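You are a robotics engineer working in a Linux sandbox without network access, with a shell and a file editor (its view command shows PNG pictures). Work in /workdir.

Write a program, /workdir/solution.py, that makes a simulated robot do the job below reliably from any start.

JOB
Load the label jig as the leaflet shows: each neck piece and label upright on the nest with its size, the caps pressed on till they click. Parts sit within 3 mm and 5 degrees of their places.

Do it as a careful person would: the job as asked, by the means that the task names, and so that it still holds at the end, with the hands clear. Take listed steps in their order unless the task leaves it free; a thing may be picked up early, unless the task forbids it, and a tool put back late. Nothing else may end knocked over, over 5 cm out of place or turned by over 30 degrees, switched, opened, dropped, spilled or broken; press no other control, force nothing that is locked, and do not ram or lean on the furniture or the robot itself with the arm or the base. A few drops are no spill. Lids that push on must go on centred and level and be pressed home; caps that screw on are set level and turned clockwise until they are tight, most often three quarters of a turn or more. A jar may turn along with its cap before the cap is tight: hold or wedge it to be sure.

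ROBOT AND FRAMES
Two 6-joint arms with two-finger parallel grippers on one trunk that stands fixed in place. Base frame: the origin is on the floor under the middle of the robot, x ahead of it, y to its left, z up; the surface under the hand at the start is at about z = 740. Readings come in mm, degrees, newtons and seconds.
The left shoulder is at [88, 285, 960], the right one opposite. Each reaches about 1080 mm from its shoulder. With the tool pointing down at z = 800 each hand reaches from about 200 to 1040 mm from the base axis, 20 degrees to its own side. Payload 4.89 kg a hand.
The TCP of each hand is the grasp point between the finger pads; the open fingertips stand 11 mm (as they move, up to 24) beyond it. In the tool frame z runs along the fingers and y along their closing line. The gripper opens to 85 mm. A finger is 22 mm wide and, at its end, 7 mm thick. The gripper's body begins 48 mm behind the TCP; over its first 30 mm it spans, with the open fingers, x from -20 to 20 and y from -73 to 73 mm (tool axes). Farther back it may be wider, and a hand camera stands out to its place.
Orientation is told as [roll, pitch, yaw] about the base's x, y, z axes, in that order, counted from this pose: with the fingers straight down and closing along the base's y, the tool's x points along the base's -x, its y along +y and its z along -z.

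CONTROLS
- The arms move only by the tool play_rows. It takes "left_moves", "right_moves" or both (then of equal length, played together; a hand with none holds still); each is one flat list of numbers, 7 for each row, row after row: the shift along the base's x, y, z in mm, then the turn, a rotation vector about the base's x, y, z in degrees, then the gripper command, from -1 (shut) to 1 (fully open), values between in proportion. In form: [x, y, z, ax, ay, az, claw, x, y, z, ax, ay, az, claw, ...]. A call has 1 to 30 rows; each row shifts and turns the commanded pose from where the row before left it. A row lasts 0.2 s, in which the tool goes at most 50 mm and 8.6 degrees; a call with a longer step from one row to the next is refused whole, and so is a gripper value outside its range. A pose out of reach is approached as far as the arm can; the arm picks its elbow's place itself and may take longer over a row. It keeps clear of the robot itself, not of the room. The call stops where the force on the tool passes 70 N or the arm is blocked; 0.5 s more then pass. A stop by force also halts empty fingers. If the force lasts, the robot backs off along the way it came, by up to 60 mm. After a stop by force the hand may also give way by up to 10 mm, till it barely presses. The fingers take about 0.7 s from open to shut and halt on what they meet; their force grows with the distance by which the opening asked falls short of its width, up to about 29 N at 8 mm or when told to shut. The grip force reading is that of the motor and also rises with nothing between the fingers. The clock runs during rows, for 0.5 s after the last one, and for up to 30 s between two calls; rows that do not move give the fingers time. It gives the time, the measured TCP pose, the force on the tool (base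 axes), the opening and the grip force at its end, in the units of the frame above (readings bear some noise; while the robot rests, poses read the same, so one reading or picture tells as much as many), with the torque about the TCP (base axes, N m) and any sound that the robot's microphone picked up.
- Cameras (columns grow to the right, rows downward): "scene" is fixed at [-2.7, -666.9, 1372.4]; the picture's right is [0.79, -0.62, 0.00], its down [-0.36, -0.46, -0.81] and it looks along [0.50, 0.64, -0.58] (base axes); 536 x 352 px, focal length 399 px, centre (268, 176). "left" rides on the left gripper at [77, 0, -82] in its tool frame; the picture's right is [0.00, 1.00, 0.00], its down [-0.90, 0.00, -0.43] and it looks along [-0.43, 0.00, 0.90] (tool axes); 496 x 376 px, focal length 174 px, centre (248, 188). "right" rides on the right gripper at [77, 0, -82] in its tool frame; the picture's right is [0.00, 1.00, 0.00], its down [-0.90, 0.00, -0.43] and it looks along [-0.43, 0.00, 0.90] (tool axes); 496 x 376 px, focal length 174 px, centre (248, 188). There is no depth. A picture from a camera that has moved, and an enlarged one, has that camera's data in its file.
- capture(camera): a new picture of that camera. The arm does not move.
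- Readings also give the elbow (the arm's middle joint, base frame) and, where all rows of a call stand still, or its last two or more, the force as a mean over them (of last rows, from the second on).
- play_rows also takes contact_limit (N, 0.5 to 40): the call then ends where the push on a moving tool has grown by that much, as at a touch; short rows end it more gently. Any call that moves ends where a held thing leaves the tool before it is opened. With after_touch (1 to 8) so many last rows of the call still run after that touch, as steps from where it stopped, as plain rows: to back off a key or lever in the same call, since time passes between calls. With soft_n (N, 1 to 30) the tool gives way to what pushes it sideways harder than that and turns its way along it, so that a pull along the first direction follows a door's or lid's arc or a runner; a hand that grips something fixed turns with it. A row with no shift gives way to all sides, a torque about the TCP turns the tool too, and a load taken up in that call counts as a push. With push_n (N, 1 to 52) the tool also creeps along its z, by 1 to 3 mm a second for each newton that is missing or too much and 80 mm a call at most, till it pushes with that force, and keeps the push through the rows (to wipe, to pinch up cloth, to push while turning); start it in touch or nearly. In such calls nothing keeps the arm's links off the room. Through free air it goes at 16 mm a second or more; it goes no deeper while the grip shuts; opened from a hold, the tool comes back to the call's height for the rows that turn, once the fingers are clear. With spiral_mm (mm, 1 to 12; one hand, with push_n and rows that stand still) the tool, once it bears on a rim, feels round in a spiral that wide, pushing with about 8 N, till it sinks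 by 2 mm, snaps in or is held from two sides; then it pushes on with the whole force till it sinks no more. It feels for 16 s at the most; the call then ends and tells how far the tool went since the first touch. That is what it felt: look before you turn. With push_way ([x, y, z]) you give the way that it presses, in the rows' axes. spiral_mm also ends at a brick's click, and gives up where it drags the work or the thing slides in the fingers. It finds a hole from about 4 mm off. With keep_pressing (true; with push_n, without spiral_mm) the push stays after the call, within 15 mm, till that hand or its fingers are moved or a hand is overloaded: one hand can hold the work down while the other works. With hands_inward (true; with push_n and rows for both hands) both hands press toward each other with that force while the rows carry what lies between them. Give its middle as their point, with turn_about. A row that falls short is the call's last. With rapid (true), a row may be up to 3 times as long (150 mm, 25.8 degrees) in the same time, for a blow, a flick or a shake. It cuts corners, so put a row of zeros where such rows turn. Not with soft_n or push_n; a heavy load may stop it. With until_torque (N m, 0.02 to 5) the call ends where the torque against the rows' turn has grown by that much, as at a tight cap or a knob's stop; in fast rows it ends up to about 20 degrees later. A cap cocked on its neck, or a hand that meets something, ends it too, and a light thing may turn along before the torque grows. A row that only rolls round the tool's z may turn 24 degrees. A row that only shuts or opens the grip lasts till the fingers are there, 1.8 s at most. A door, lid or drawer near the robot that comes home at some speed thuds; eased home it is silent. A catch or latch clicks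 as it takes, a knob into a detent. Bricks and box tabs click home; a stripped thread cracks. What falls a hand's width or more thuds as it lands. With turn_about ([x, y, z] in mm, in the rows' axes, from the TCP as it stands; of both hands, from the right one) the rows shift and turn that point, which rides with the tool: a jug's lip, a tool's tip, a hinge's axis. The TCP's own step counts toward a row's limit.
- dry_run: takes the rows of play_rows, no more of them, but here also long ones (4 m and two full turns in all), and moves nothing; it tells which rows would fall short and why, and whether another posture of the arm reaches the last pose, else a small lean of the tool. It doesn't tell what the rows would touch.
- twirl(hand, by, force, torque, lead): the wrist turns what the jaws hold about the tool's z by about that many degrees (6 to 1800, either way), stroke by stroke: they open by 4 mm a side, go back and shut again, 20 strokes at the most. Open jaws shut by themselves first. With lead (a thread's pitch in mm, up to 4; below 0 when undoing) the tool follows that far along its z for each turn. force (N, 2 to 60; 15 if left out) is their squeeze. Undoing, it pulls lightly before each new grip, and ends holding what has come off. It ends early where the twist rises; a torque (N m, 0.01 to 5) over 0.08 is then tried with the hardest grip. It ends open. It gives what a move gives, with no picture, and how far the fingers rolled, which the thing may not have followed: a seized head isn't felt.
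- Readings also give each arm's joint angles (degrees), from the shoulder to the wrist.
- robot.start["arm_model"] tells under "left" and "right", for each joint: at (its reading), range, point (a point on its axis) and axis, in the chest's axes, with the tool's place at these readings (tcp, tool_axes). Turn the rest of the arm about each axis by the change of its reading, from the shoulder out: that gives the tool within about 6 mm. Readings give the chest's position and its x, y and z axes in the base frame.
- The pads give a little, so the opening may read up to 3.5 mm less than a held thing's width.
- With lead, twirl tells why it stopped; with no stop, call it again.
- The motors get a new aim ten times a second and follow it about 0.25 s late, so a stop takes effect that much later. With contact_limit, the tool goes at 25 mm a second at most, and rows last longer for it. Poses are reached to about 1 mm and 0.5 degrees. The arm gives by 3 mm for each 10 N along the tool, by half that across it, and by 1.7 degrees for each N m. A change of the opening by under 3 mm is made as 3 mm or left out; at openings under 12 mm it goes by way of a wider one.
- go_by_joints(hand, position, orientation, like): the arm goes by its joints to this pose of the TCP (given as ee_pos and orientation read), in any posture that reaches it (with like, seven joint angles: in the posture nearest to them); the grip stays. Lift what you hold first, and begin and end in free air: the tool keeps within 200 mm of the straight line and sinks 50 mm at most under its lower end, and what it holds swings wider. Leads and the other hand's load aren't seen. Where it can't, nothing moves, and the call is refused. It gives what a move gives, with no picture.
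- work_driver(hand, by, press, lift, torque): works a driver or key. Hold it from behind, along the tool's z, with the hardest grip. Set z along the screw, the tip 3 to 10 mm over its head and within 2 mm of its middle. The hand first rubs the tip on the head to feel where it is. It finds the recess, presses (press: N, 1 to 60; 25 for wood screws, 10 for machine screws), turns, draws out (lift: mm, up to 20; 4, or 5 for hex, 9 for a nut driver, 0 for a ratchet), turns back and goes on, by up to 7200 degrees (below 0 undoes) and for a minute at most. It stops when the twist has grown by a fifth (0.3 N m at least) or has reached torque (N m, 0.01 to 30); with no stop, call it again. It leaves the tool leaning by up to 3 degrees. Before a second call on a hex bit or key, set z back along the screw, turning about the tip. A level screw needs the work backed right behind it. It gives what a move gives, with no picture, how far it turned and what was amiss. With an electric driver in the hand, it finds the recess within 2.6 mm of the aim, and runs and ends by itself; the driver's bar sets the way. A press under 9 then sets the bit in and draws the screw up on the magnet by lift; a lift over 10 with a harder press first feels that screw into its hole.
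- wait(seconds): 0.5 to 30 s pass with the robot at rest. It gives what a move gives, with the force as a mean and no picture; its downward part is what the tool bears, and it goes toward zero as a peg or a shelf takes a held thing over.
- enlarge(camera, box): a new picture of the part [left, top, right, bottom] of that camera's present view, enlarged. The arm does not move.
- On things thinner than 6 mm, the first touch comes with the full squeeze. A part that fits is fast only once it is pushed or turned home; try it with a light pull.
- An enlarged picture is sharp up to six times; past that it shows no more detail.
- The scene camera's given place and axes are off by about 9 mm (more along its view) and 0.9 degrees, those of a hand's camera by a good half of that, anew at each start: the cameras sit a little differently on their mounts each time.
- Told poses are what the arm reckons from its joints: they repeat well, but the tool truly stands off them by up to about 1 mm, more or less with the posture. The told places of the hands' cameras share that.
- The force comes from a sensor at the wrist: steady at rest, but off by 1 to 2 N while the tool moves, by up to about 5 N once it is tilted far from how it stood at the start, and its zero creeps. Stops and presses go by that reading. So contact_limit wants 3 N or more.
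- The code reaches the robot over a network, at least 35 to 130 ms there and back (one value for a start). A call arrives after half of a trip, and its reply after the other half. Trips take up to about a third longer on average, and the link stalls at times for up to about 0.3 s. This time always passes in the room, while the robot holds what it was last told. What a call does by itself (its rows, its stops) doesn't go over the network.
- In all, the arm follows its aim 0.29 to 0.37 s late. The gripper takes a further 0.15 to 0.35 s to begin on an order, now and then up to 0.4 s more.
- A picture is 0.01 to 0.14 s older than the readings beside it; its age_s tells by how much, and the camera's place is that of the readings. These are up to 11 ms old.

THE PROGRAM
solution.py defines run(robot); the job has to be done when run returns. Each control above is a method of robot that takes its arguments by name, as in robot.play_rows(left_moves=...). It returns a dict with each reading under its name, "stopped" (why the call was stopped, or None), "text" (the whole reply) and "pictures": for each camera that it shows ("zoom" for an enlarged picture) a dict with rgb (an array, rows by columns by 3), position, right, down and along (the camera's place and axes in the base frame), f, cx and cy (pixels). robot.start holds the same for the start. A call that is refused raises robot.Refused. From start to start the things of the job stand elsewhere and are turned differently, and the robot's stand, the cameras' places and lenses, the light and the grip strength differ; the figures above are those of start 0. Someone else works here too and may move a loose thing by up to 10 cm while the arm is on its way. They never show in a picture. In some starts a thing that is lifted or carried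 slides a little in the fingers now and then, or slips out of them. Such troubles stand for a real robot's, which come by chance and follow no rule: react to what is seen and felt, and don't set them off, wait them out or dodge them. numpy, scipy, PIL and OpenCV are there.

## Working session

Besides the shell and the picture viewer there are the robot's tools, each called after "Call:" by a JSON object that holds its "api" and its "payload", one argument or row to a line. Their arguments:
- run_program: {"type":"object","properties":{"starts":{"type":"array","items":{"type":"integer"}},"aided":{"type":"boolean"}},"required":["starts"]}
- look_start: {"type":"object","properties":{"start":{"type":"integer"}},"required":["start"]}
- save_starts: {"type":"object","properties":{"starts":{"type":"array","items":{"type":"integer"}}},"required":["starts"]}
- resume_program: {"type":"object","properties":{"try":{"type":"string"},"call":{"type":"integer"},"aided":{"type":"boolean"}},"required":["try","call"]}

Start 0 reads:
t: 0.0
left_ee_pos: [498.2, 374.8, 1047.1]
left_orientation: [0.0, 0.0, 0.0]
left_wrist_force: [0.4, 0.1, 0.1]
left_wrist_torque: [-0.01, 0.06, 0.0]
left_finger_gap: 85.1
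left_gripper_force: 0.1
left_joint angles: [-11.8, -8.3, 0.0, 111.8, 103.5, 90.0, -11.8]
left_elbow: [0.8, 401.0, 1381.3]
right_ee_pos: [573.4, -183.4, 986.0]
right_orientation: [0.1, -0.1, 0.1]
right_wrist_force: [0.2, 0.2, -0.1]
right_wrist_torque: [-0.02, 0.03, 0.0]
right_finger_gap: 85.1
right_gripper_force: 0.0
right_joint angles: [11.0, 11.6, 0.0, 100.6, 112.4, 89.9, 10.9]
right_elbow: [143.0, -397.0, 1375.8]
chest position: [-0.0, 0.2, 960.2]
chest axes: [[1.0, 0.0004, 0.0], [-0.0004, 1.0, 0.0], [0.0, 0.0, 1.0]]
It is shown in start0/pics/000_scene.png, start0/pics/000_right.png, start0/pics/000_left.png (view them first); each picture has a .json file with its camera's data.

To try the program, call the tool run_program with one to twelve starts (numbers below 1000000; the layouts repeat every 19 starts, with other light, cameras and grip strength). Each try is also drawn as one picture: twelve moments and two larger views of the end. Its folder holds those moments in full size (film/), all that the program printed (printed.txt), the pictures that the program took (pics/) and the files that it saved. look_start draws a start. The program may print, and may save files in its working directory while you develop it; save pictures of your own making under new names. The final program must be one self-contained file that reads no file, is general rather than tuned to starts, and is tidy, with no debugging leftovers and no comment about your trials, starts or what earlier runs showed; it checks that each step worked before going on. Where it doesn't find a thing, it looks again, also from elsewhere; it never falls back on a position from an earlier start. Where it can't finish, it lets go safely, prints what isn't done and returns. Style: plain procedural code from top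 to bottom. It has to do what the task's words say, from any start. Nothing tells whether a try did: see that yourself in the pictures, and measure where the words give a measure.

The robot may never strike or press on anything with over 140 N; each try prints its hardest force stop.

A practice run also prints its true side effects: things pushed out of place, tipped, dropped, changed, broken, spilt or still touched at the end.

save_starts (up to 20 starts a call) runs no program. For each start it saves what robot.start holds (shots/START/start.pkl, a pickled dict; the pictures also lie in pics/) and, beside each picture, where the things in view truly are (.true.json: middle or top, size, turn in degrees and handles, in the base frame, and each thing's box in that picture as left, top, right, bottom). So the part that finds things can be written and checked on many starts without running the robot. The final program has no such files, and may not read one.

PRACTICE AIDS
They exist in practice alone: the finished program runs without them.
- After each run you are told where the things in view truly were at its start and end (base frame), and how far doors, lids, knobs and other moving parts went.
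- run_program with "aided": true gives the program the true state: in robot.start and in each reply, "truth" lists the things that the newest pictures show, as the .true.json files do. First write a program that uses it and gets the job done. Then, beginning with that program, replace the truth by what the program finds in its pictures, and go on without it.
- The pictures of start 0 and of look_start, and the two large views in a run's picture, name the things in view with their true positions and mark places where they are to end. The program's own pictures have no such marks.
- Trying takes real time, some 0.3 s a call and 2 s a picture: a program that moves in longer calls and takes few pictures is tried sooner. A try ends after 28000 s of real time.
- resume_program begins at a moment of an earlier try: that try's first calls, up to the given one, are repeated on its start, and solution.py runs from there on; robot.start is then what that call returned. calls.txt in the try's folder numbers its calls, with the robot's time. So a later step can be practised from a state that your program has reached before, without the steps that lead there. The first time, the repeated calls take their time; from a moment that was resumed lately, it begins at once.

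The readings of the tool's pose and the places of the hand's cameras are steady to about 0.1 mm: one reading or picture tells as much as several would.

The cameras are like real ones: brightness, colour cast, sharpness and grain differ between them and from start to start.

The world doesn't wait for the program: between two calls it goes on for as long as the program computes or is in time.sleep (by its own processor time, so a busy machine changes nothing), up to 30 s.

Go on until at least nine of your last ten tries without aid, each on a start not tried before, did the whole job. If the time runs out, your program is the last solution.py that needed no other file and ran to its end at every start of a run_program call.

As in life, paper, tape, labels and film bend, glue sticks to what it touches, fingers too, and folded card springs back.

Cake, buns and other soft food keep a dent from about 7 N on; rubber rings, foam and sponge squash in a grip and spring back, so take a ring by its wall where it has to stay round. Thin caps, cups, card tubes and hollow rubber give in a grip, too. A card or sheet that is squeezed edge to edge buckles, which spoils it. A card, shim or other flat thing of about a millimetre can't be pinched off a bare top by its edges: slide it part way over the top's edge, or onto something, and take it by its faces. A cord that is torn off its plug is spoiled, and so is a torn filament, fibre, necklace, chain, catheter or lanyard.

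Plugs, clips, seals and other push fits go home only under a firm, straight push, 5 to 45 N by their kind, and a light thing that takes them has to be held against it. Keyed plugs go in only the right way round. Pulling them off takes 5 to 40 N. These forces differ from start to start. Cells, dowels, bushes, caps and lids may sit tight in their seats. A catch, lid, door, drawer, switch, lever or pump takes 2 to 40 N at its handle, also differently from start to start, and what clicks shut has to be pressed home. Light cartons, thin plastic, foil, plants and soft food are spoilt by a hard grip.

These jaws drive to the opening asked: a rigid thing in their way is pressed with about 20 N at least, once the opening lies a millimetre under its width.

```bash
cd /workdir; ls -laR . | head -60; cat start0/pics/*.json
```

```text
.:
total 16
drwxr-xr-x  4 agent agent 4096 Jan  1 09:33 .
drwxr-xr-x 22 root  root  4096 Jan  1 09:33 ..
drwxr-xr-x  2 agent agent 4096 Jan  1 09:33 pics
drwxr-xr-x  3 agent agent 4096 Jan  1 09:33 start0

./pics:
total 8
drwxr-xr-x 2 agent agent 4096 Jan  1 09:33 .
drwxr-xr-x 4 agent agent 4096 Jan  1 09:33 ..

./start0:
total 12
drwxr-xr-x 3 agent agent 4096 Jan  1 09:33 .
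drwxr-xr-x 4 agent agent 4096 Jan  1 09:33 ..
drwxr-xr-x 2 agent agent 4096 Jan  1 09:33 pics

./start0/pics:
total 872
drwxr-xr-x 2 agent agent   4096 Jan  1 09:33 .
drwxr-xr-x 3 agent agent   4096 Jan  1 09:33 ..
-rw-r--r-- 1 agent agent    193 Jan  1  1970 000_left.json
-rw-r--r-- 1 agent agent 256311 Jan  1  1970 000_left.png
-rw-r--r-- 1 agent agent    193 Jan  1  1970 000_right.json
-rw-r--r-- 1 agent agent 313380 Jan  1  1970 000_right.png
-rw-r--r-- 1 agent agent    195 Jan  1  1970 000_scene.json
-rw-r--r-- 1 agent agent 298463 Jan  1  1970 000_scene.png
{"position": [421.3, 374.7, 1128.4], "right": [-0.0005, 1.0, 0.0003], "down": [0.9019, 0.0003, 0.4319], "along": [0.4319, 0.0005, -0.9019], "f": 174.0, "cx": 248.0, "cy": 188.0, "age_s": 0.046}{"position": [495.6, -184.4, 1067.7], "right": [-0.0014, 1.0, 0.0024], "down": [0.9016, 0.0003, 0.4326], "along": [0.4326, 0.0028, -0.9016], "f": 174.0, "cx": 248.0, "cy": 188.0, "age_s": 0.04}{"position": [-2.7, -666.9, 1372.4], "right": [0.7865, -0.6176, 0.0], "down": [-0.3605, -0.4591, -0.812], "along": [0.5014, 0.6386, -0.5837], "f": 399.3, "cx": 268.0, "cy": 176.0, "age_s": 0.093}
```

View /workdir/start0/pics/000_scene.png

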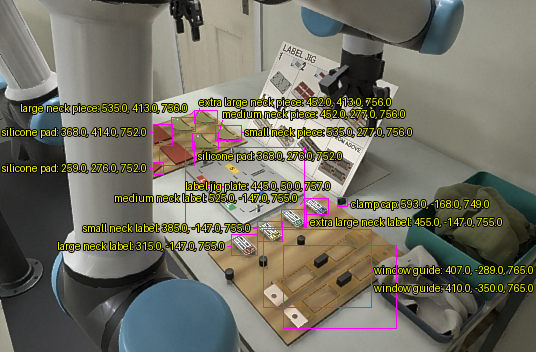

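View /workdir/start0/pics/000_right.png

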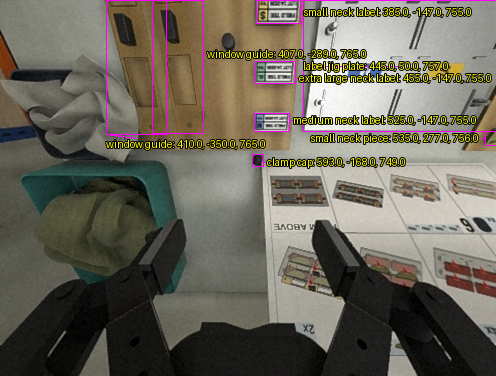

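View /workdir/start0/pics/000_left.png

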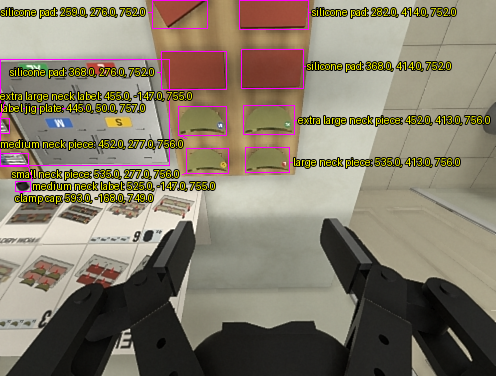

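Call:
{"api": "save_starts", "payload": {
  "starts": [0,1,2,3,4,5,6,7,8,9,10,11,12,13,14,15,16,17,18]
}}

```text
shots/0: start.pkl, pics/000_scene.true.json, pics/000_right.true.json, pics/000_left.true.json
shots/1: start.pkl, pics/000_scene.true.json, pics/000_right.true.json, pics/000_left.true.json
shots/2: start.pkl, pics/000_scene.true.json, pics/000_right.true.json, pics/000_left.true.json
shots/3: start.pkl, pics/000_scene.true.json, pics/000_right.true.json, pics/000_left.true.json
shots/4: start.pkl, pics/000_scene.true.json, pics/000_right.true.json, pics/000_left.true.json
shots/5: start.pkl, pics/000_scene.true.json, pics/000_right.true.json, pics/000_left.true.json
shots/6: start.pkl, pics/000_scene.true.json, pics/000_right.true.json, pics/000_left.true.json
shots/7: start.pkl, pics/000_scene.true.json, pics/000_right.true.json, pics/000_left.true.json
shots/8: start.pkl, pics/000_scene.true.json, pics/000_right.true.json, pics/000_left.true.json
shots/9: start.pkl, pics/000_scene.true.json, pics/000_right.true.json, pics/000_left.true.json
shots/10: start.pkl, pics/000_scene.true.json, pics/000_right.true.json, pics/000_left.true.json
shots/11: start.pkl, pics/000_scene.true.json, pics/000_right.true.json, pics/000_left.true.json
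shots/12: start.pkl, pics/000_scene.true.json, pics/000_right.true.json, pics/000_left.true.json
shots/13: start.pkl, pics/000_scene.true.json, pics/000_right.true.json, pics/000_left.true.json
shots/14: start.pkl, pics/000_scene.true.json, pics/000_right.true.json, pics/000_left.true.json
shots/15: start.pkl, pics/000_scene.true.json, pics/000_right.true.json, pics/000_left.true.json
shots/16: start.pkl, pics/000_scene.true.json, pics/000_right.true.json, pics/000_left.true.json
shots/17: start.pkl, pics/000_scene.true.json, pics/000_right.true.json, pics/000_left.true.json
shots/18: start.pkl, pics/000_scene.true.json, pics/000_right.true.json, pics/000_left.true.json
```

```bash
cd /workdir; ls -R shots | head -40; cat shots/0/pics/000_scene.true.json; nproc; free -g; python3 -c "import cv2, numpy, scipy; print(cv2.__version__, numpy.__version__, scipy.__version__)"; python3 --version; pip list 2>/dev/null
```

```text
shots:
0
1
10
11
12
13
14
15
16
17
18
2
3
4
5
6
7
8
9

shots/0:
pics
start.pkl

shots/0/pics:
000_left.json
000_left.png
000_left.true.json
000_right.json
000_right.png
000_right.true.json
000_scene.json
000_scene.png
000_scene.true.json

shots/1:
pics
start.pkl

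{"time_s": 0.0, "things": [{"name": "label jig plate", "centre": [445.0, 50.0, 757.0], "size": [280.0, 190.0, 34.0], "yaw": -90.0, "tilt": 0, "foot_top_z": [740.0, 774.0], "box": [185, 147, 304, 227]}, {"name": "silicone pad", "centre": [368.0, 414.0, 752.0], "size": [108.0, 56.0, 8.0], "yaw": -90.0, "tilt": 0, "foot_top_z": [748.0, 756.0], "box": [153, 124, 172, 145]}, {"name": "small neck piece", "centre": [535.0, 277.0, 756.0], "size": [95.0, 54.0, 2.0], "yaw": -90.0, "tilt": 0, "foot_top_z": [755.0, 757.0], "box": [215, 125, 241, 140]}, {"name": "small neck label", "centre": [385.0, -147.0, 755.0], "size": [56.0, 28.0, 0.0], "yaw": -90.0, "tilt": 0, "foot_top_z": [755.0, 755.0], "box": [257, 221, 282, 241]}, {"name": "silicone pad", "centre": [368.0, 276.0, 752.0], "size": [108.0, 56.0, 8.0], "yaw": -90.0, "tilt": 0, "foot_top_z": [748.0, 756.0], "box": [159, 141, 194, 165]}, {"name": "medium neck piece", "centre": [452.0, 277.0, 756.0], "size": [98.0, 54.0, 2.0], "yaw": -90.0, "tilt": 0, "foot_top_z": [755.0, 757.0], "box": [192, 133, 218, 149]}, {"name": "medium neck label", "centre": [525.0, -147.0, 755.0], "size": [57.0, 28.0, 0.0], "yaw": -90.0, "tilt": 0, "foot_top_z": [755.0, 755.0], "box": [304, 198, 328, 214]}, {"name": "silicone pad", "centre": [282.0, 414.0, 752.0], "size": [108.0, 56.0, 8.0], "yaw": -90.0, "tilt": 0, "foot_top_z": [748.0, 756.0]}, {"name": "large neck piece", "centre": [535.0, 413.0, 756.0], "size": [101.0, 54.0, 2.0], "yaw": -90.0, "tilt": 0, "foot_top_z": [755.0, 757.0], "box": [194, 110, 217, 123]}, {"name": "large neck label", "centre": [315.0, -147.0, 755.0], "size": [57.0, 28.0, 0.0], "yaw": -90.0, "tilt": 0, "foot_top_z": [755.0, 755.0], "box": [231, 234, 257, 255]}, {"name": "silicone pad", "centre": [259.0, 276.0, 752.0], "size":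 [108.0, 56.0, 8.0], "yaw": 116.0, "tilt": 0, "foot_top_z": [748.0, 756.0], "box": [153, 162, 163, 174]}, {"name": "extra large neck piece", "centre": [452.0, 413.0, 756.0], "size": [104.0, 54.0, 2.0], "yaw": -90.0, "tilt": 0, "foot_top_z": [755.0, 757.0], "box": [171, 117, 195, 131]}, {"name": "extra large neck label", "centre": [455.0, -147.0, 755.0], "size": [58.0, 28.0, 0.0], "yaw": -90.0, "tilt": 0, "foot_top_z": [755.0, 755.0], "box": [281, 209, 306, 227]}, {"name": "window guide", "centre": [407.0, -289.0, 765.0], "size": [270.0, 44.0, 21.0], "yaw": -178.0, "tilt": 0, "foot_top_z": [755.0, 776.0], "box": [263, 229, 371, 307]}, {"name": "window guide", "centre": [410.0, -350.0, 765.0], "size": [270.0, 44.0, 21.0], "yaw": 0.0, "tilt": 0, "foot_top_z": [755.0, 776.0], "box": [283, 245, 396, 328]}, {"name": "clamp cap", "centre": [593.0, -168.0, 749.0], "size": [18.0, 18.0, 17.0], "yaw": 46.0, "tilt": 96, "foot_top_z": [738.0, 760.0], "box": [337, 197, 347, 206]}]}2
               total        used        free      shared  buff/cache   available
Mem:               3           0           3           0           0           3
Swap:              0           0           0
4.12.0 2.3.5 1.16.1
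Python 3.13.15
```

```bash
cd /workdir; cat > truth.py <<'E'
import json,sys,pickle
def things(s):
    d={}
    for c in ['scene','left','right']:
        for t in json.load(open(f'shots/{s}/pics/000_{c}.true.json'))['things']:
            d[(t['name'],tuple(t['centre']))]=t
    return d
if __name__=='__main__':
  for s in map(int,sys.argv[1:]):
    print('---',s)
    for k,t in sorted(things(s).items()):
        print({a:b for a,b in t.items() if a!='box'})
E
python3 truth.py 0 1 2; python3 -c "
import pickle
d=pickle.load(open('shots/0/start.pkl','rb'))
for k,v in d.items():
    if k!='pictures': print(k,v)
"
```

```text
--- 0
{'name': 'clamp cap', 'centre': [593.0, -168.0, 749.0], 'size': [18.0, 18.0, 17.0], 'yaw': 46.0, 'tilt': 96, 'foot_top_z': [738.0, 760.0]}
{'name': 'extra large neck label', 'centre': [455.0, -147.0, 755.0], 'size': [58.0, 28.0, 0.0], 'yaw': -90.0, 'tilt': 0, 'foot_top_z': [755.0, 755.0]}
{'name': 'extra large neck piece', 'centre': [452.0, 413.0, 756.0], 'size': [104.0, 54.0, 2.0], 'yaw': -90.0, 'tilt': 0, 'foot_top_z': [755.0, 757.0]}
{'name': 'label jig plate', 'centre': [445.0, 50.0, 757.0], 'size': [280.0, 190.0, 34.0], 'yaw': -90.0, 'tilt': 0, 'foot_top_z': [740.0, 774.0]}
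{'name': 'large neck label', 'centre': [315.0, -147.0, 755.0], 'size': [57.0, 28.0, 0.0], 'yaw': -90.0, 'tilt': 0, 'foot_top_z': [755.0, 755.0]}
{'name': 'large neck piece', 'centre': [535.0, 413.0, 756.0], 'size': [101.0, 54.0, 2.0], 'yaw': -90.0, 'tilt': 0, 'foot_top_z': [755.0, 757.0]}
{'name': 'medium neck label', 'centre': [525.0, -147.0, 755.0], 'size': [57.0, 28.0, 0.0], 'yaw': -90.0, 'tilt': 0, 'foot_top_z': [755.0, 755.0]}
{'name': 'medium neck piece', 'centre': [452.0, 277.0, 756.0], 'size': [98.0, 54.0, 2.0], 'yaw': -90.0, 'tilt': 0, 'foot_top_z': [755.0, 757.0]}
{'name': 'silicone pad', 'centre': [259.0, 276.0, 752.0], 'size': [108.0, 56.0, 8.0], 'yaw': 116.0, 'tilt': 0, 'foot_top_z': [748.0, 756.0]}
{'name': 'silicone pad', 'centre': [282.0, 414.0, 752.0], 'size': [108.0, 56.0, 8.0], 'yaw': -90.0, 'tilt': 0, 'foot_top_z': [748.0, 756.0]}
{'name': 'silicone pad', 'centre': [368.0, 276.0, 752.0], 'size': [108.0, 56.0, 8.0], 'yaw': -90.0, 'tilt': 0, 'foot_top_z': [748.0, 756.0]}
{'name': 'silicone pad', 'centre': [368.0, 414.0, 752.0], 'size': [108.0, 56.0, 8.0], 'yaw': -90.0, 'tilt': 0, 'foot_top_z': [748.0, 756.0]}
{'name': 'small neck label', 'centre': [385.0, -147.0, 755.0], 'size': [56.0, 28.0, 0.0], 'yaw': -90.0, 'tilt': 0, 'foot_top_z': [755.0, 755.0]}
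{'name': 'small neck piece', 'centre': [535.0, 277.0, 756.0], 'size': [95.0, 54.0, 2.0], 'yaw': -90.0, 'tilt': 0, 'foot_top_z': [755.0, 757.0]}
{'name': 'window guide', 'centre': [407.0, -289.0, 765.0], 'size': [270.0, 44.0, 21.0], 'yaw': -178.0, 'tilt': 0, 'foot_top_z': [755.0, 776.0]}
{'name': 'window guide', 'centre': [410.0, -350.0, 765.0], 'size': [270.0, 44.0, 21.0], 'yaw': 0.0, 'tilt': 0, 'foot_top_z': [755.0, 776.0]}
--- 1
{'name': 'clamp cap', 'centre': [607.0, -411.0, 756.0], 'size': [18.0, 18.0, 17.0], 'yaw': -18.0, 'tilt': 0, 'foot_top_z': [748.0, 765.0]}
{'name': 'extra large neck label', 'centre': [555.0, -347.0, 755.0], 'size': [58.0, 28.0, 0.0], 'yaw': -90.0, 'tilt': 0, 'foot_top_z': [755.0, 755.0]}
{'name': 'extra large neck piece', 'centre': [552.0, 213.0, 756.0], 'size': [104.0, 54.0, 2.0], 'yaw': -90.0, 'tilt': 0, 'foot_top_z': [755.0, 757.0]}
{'name': 'label jig plate', 'centre': [545.0, -150.0, 757.0], 'size': [280.0, 190.0, 34.0], 'yaw': -90.0, 'tilt': 0, 'foot_top_z': [740.0, 774.0]}
{'name': 'large neck label', 'centre': [415.0, -347.0, 755.0], 'size': [57.0, 28.0, 0.0], 'yaw': -90.0, 'tilt': 0, 'foot_top_z': [755.0, 755.0]}
{'name': 'large neck piece', 'centre': [635.0, 213.0, 756.0], 'size': [101.0, 54.0, 2.0], 'yaw': -90.0, 'tilt': 0, 'foot_top_z': [755.0, 757.0]}
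{'name': 'medium neck label', 'centre': [625.0, -347.0, 755.0], 'size': [57.0, 28.0, 0.0], 'yaw': -90.0, 'tilt': 0, 'foot_top_z': [755.0, 755.0]}
{'name': 'medium neck piece', 'centre': [552.0, 77.0, 756.0], 'size': [98.0, 54.0, 2.0], 'yaw': -90.0, 'tilt': 0, 'foot_top_z': [755.0, 757.0]}
{'name': 'silicone pad', 'centre': [361.0, 249.0, 752.0], 'size': [108.0, 56.0, 8.0], 'yaw': -87.0, 'tilt': 0, 'foot_top_z': [748.0, 756.0]}
{'name': 'silicone pad', 'centre': [380.0, 27.0, 752.0], 'size': [108.0, 56.0, 8.0], 'yaw': 114.0, 'tilt': 0, 'foot_top_z': [748.0, 756.0]}
{'name': 'silicone pad', 'centre': [468.0, 76.0, 752.0], 'size': [108.0, 56.0, 8.0], 'yaw': -90.0, 'tilt': 0, 'foot_top_z': [748.0, 756.0]}
{'name': 'silicone pad', 'centre': [468.0, 214.0, 752.0], 'size': [108.0, 56.0, 8.0], 'yaw': -90.0, 'tilt': 0, 'foot_top_z': [748.0, 756.0]}
{'name': 'small neck label', 'centre': [485.0, -347.0, 755.0], 'size': [56.0, 28.0, 0.0], 'yaw': -90.0, 'tilt': 0, 'foot_top_z': [755.0, 755.0]}
{'name': 'small neck piece', 'centre': [635.0, 77.0, 756.0], 'size': [95.0, 54.0, 2.0], 'yaw': -90.0, 'tilt': 0, 'foot_top_z': [755.0, 757.0]}
{'name': 'window guide', 'centre': [502.0, -464.0, 765.0], 'size': [270.0, 44.0, 21.0], 'yaw': 177.0, 'tilt': 0, 'foot_top_z': [755.0, 776.0]}
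{'name': 'window guide', 'centre': [510.0, -550.0, 765.0], 'size': [270.0, 44.0, 21.0], 'yaw': 0.0, 'tilt': 0, 'foot_top_z': [755.0, 776.0]}
--- 2
{'name': 'clamp cap', 'centre': [570.0, -372.0, 756.0], 'size': [18.0, 18.0, 17.0], 'yaw': 49.0, 'tilt': 0, 'foot_top_z': [748.0, 765.0]}
{'name': 'extra large neck label', 'centre': [455.0, -347.0, 755.0], 'size': [58.0, 28.0, 0.0], 'yaw': -90.0, 'tilt': 0, 'foot_top_z': [755.0, 755.0]}
{'name': 'extra large neck piece', 'centre': [452.0, 213.0, 756.0], 'size': [104.0, 54.0, 2.0], 'yaw': -90.0, 'tilt': 0, 'foot_top_z': [755.0, 757.0]}
{'name': 'label jig plate', 'centre': [445.0, -150.0, 757.0], 'size': [280.0, 190.0, 34.0], 'yaw': -90.0, 'tilt': 0, 'foot_top_z': [740.0, 774.0]}
{'name': 'large neck label', 'centre': [315.0, -347.0, 755.0], 'size': [57.0, 28.0, 0.0], 'yaw': -90.0, 'tilt': 0, 'foot_top_z': [755.0, 755.0]}
{'name': 'large neck piece', 'centre': [535.0, 213.0, 756.0], 'size': [101.0, 54.0, 2.0], 'yaw': -90.0, 'tilt': 0, 'foot_top_z': [755.0, 757.0]}
{'name': 'medium neck label', 'centre': [525.0, -347.0, 755.0], 'size': [57.0, 28.0, 0.0], 'yaw': -90.0, 'tilt': 0, 'foot_top_z': [755.0, 755.0]}
{'name': 'medium neck piece', 'centre': [452.0, 77.0, 756.0], 'size': [98.0, 54.0, 2.0], 'yaw': -90.0, 'tilt': 0, 'foot_top_z': [755.0, 757.0]}
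{'name': 'silicone pad', 'centre': [248.0, 249.0, 752.0], 'size': [108.0, 56.0, 8.0], 'yaw': -90.0, 'tilt': 0, 'foot_top_z': [748.0, 756.0]}
{'name': 'silicone pad', 'centre': [282.0, 76.0, 752.0], 'size': [108.0, 56.0, 8.0], 'yaw': -90.0, 'tilt': 0, 'foot_top_z': [748.0, 756.0]}
{'name': 'silicone pad', 'centre': [368.0, 76.0, 752.0], 'size': [108.0, 56.0, 8.0], 'yaw': -90.0, 'tilt': 0, 'foot_top_z': [748.0, 756.0]}
{'name': 'silicone pad', 'centre': [368.0, 214.0, 752.0], 'size': [108.0, 56.0, 8.0], 'yaw': -90.0, 'tilt': 0, 'foot_top_z': [748.0, 756.0]}
{'name': 'small neck label', 'centre': [385.0, -347.0, 755.0], 'size': [56.0, 28.0, 0.0], 'yaw': -90.0, 'tilt': 0, 'foot_top_z': [755.0, 755.0]}
{'name': 'small neck piece', 'centre': [535.0, 77.0, 756.0], 'size': [95.0, 54.0, 2.0], 'yaw': -90.0, 'tilt': 0, 'foot_top_z': [755.0, 757.0]}
{'name': 'window guide', 'centre': [410.0, -550.0, 765.0], 'size': [270.0, 44.0, 21.0], 'yaw': 0.0, 'tilt': 0, 'foot_top_z': [755.0, 776.0]}
{'name': 'window guide', 'centre': [410.0, -475.0, 765.0], 'size': [270.0, 44.0, 21.0], 'yaw': 0.0, 'tilt': 0, 'foot_top_z': [755.0, 776.0]}
stopped None
text t: 0.0
left_ee_pos: [498.2, 374.8, 1047.1]
left_orientation: [0.0, 0.0, 0.0]
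left_wrist_force: [0.4, 0.1, 0.1]
left_wrist_torque: [-0.01, 0.06, 0.0]
left_finger_gap: 85.1
left_gripper_force: 0.1
left_joint angles: [-11.8, -8.3, 0.0, 111.8, 103.5, 90.0, -11.8]
left_elbow: [0.8, 401.0, 1381.3]
right_ee_pos: [573.4, -183.4, 986.0]
right_orientation: [0.1, -0.1, 0.1]
right_wrist_force: [0.2, 0.2, -0.1]
right_wrist_torque: [-0.02, 0.03, 0.0]
right_finger_gap: 85.1
right_gripper_force: 0.0
right_joint angles: [11.0, 11.6, 0.0, 100.6, 112.4, 89.9, 10.9]
right_elbow: [143.0, -397.0, 1375.8]
chest position: [-0.0, 0.2, 960.2]
chest axes: [[1.0, 0.0004, 0.0], [-0.0004, 1.0, 0.0], [0.0, 0.0, 1.0]]
t 0.0
left_ee_pos [498.2, 374.8, 1047.1]
left_orientation [0.0, 0.0, 0.0]
left_wrist_force [0.4, 0.1, 0.1]
left_wrist_torque [-0.01, 0.06, 0.0]
left_finger_gap 85.1
left_gripper_force 0.1
left_joint angles [-11.8, -8.3, 0.0, 111.8, 103.5, 90.0, -11.8]
left_elbow [0.8, 401.0, 1381.3]
right_ee_pos [573.4, -183.4, 986.0]
right_orientation [0.1, -0.1, 0.1]
right_wrist_force [0.2, 0.2, -0.1]
right_wrist_torque [-0.02, 0.03, 0.0]
right_finger_gap 85.1
right_gripper_force 0.0
right_joint angles [11.0, 11.6, 0.0, 100.6, 112.4, 89.9, 10.9]
right_elbow [143.0, -397.0, 1375.8]
chest position [-0.0, 0.2, 960.2]
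chest axes [[1.0, 0.0004, 0.0], [-0.0004, 1.0, 0.0], [0.0, 0.0, 1.0]]
arm_model {'left': {'at': [-11.81, -8.3, 0.01, 111.79, 103.52, 89.98, -11.8], 'range': [[-170.0, 170.0], [-95.0, 112.0], [0.0, 0.0], [2.0, 164.0], [-66.0, 273.0], [-170.0, 170.0], [-175.0, 175.0]], 'point': [[60.0, 420.0, 0.0], [88.2, 284.9, 0.0], [88.2, 284.9, 0.0], [1.3, 400.6, 420.5], [374.5, 478.6, 329.1], [400.5, 354.3, 329.1], [498.4, 374.8, 229.2]], 'axis': [[0.0, 0.0, -1.0], [-0.2047, 0.9788, 0.0], [0.0, 0.0, 0.0], [-0.2047, 0.9788, 0.0], [0.2047, -0.9788, 0.0], [0.9788, 0.2047, 0.0005], [-0.0006, 0.0002, 1.0]], 'slides': [False, False, False, False, False, False, False], 'tcp': [498.5, 374.7, 87.1], 'tool_axes': [[-1.0, -0.0002, -0.0006], [-0.0002, 1.0, -0.0002], [0.0006, -0.0002, -1.0]]}, 'right': {'at': [10.97, 11.61, 0.0, 100.64, 112.36, 89.91, 10.91], 'range': [[-170.0, 170.0], [-95.0, 112.0], [0.0, 0.0], [2.0, 164.0], [-66.0, 273.0], [-170.0, 170.0], [-175.0, 175.0]], 'point': [[60.0, -420.0, 0.0], [33.7, -284.5, 0.0], [33.7, -284.5, 0.0], [142.7, -396.8, 416.3], [498.8, -327.8, 267.9], [474.7, -203.1, 267.9], [573.0, -183.9, 168.1]], 'axis': [[0.0, 0.0, 1.0], [-0.1903, 0.9817, 0.0], [0.0, 0.0, 0.0], [-0.1903, 0.9817, 0.0], [0.1903, -0.9817, 0.0], [-0.9817, -0.1903, -0.0019], [0.0016, 0.0018, -1.0]], 'slides': [False, False, False, False, False, False, False], 'tcp': [573.2, -183.6, 26.0], 'tool_axes': [[-1.0, -0.001, -0.0016], [-0.001, 1.0, 0.0018], [0.0016, 0.0018, -1.0]]}}
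```

```bash
cd /workdir; python3 -c "
from PIL import Image
im=Image.new('RGB',(536*3,352*3))
for i in range(9):
    im.paste(Image.open(f'shots/{i}/pics/000_scene.png'),(536*(i%3),352*(i//3)))
im.save('m1.png')
im=Image.new('RGB',(536*3,352*4))
for i in range(10):
    im.paste(Image.open(f'shots/{i+9}/pics/000_scene.png'),(536*(i%3),352*(i//3)))
im.save('m2.png')
"
```

```text
(no output)
```

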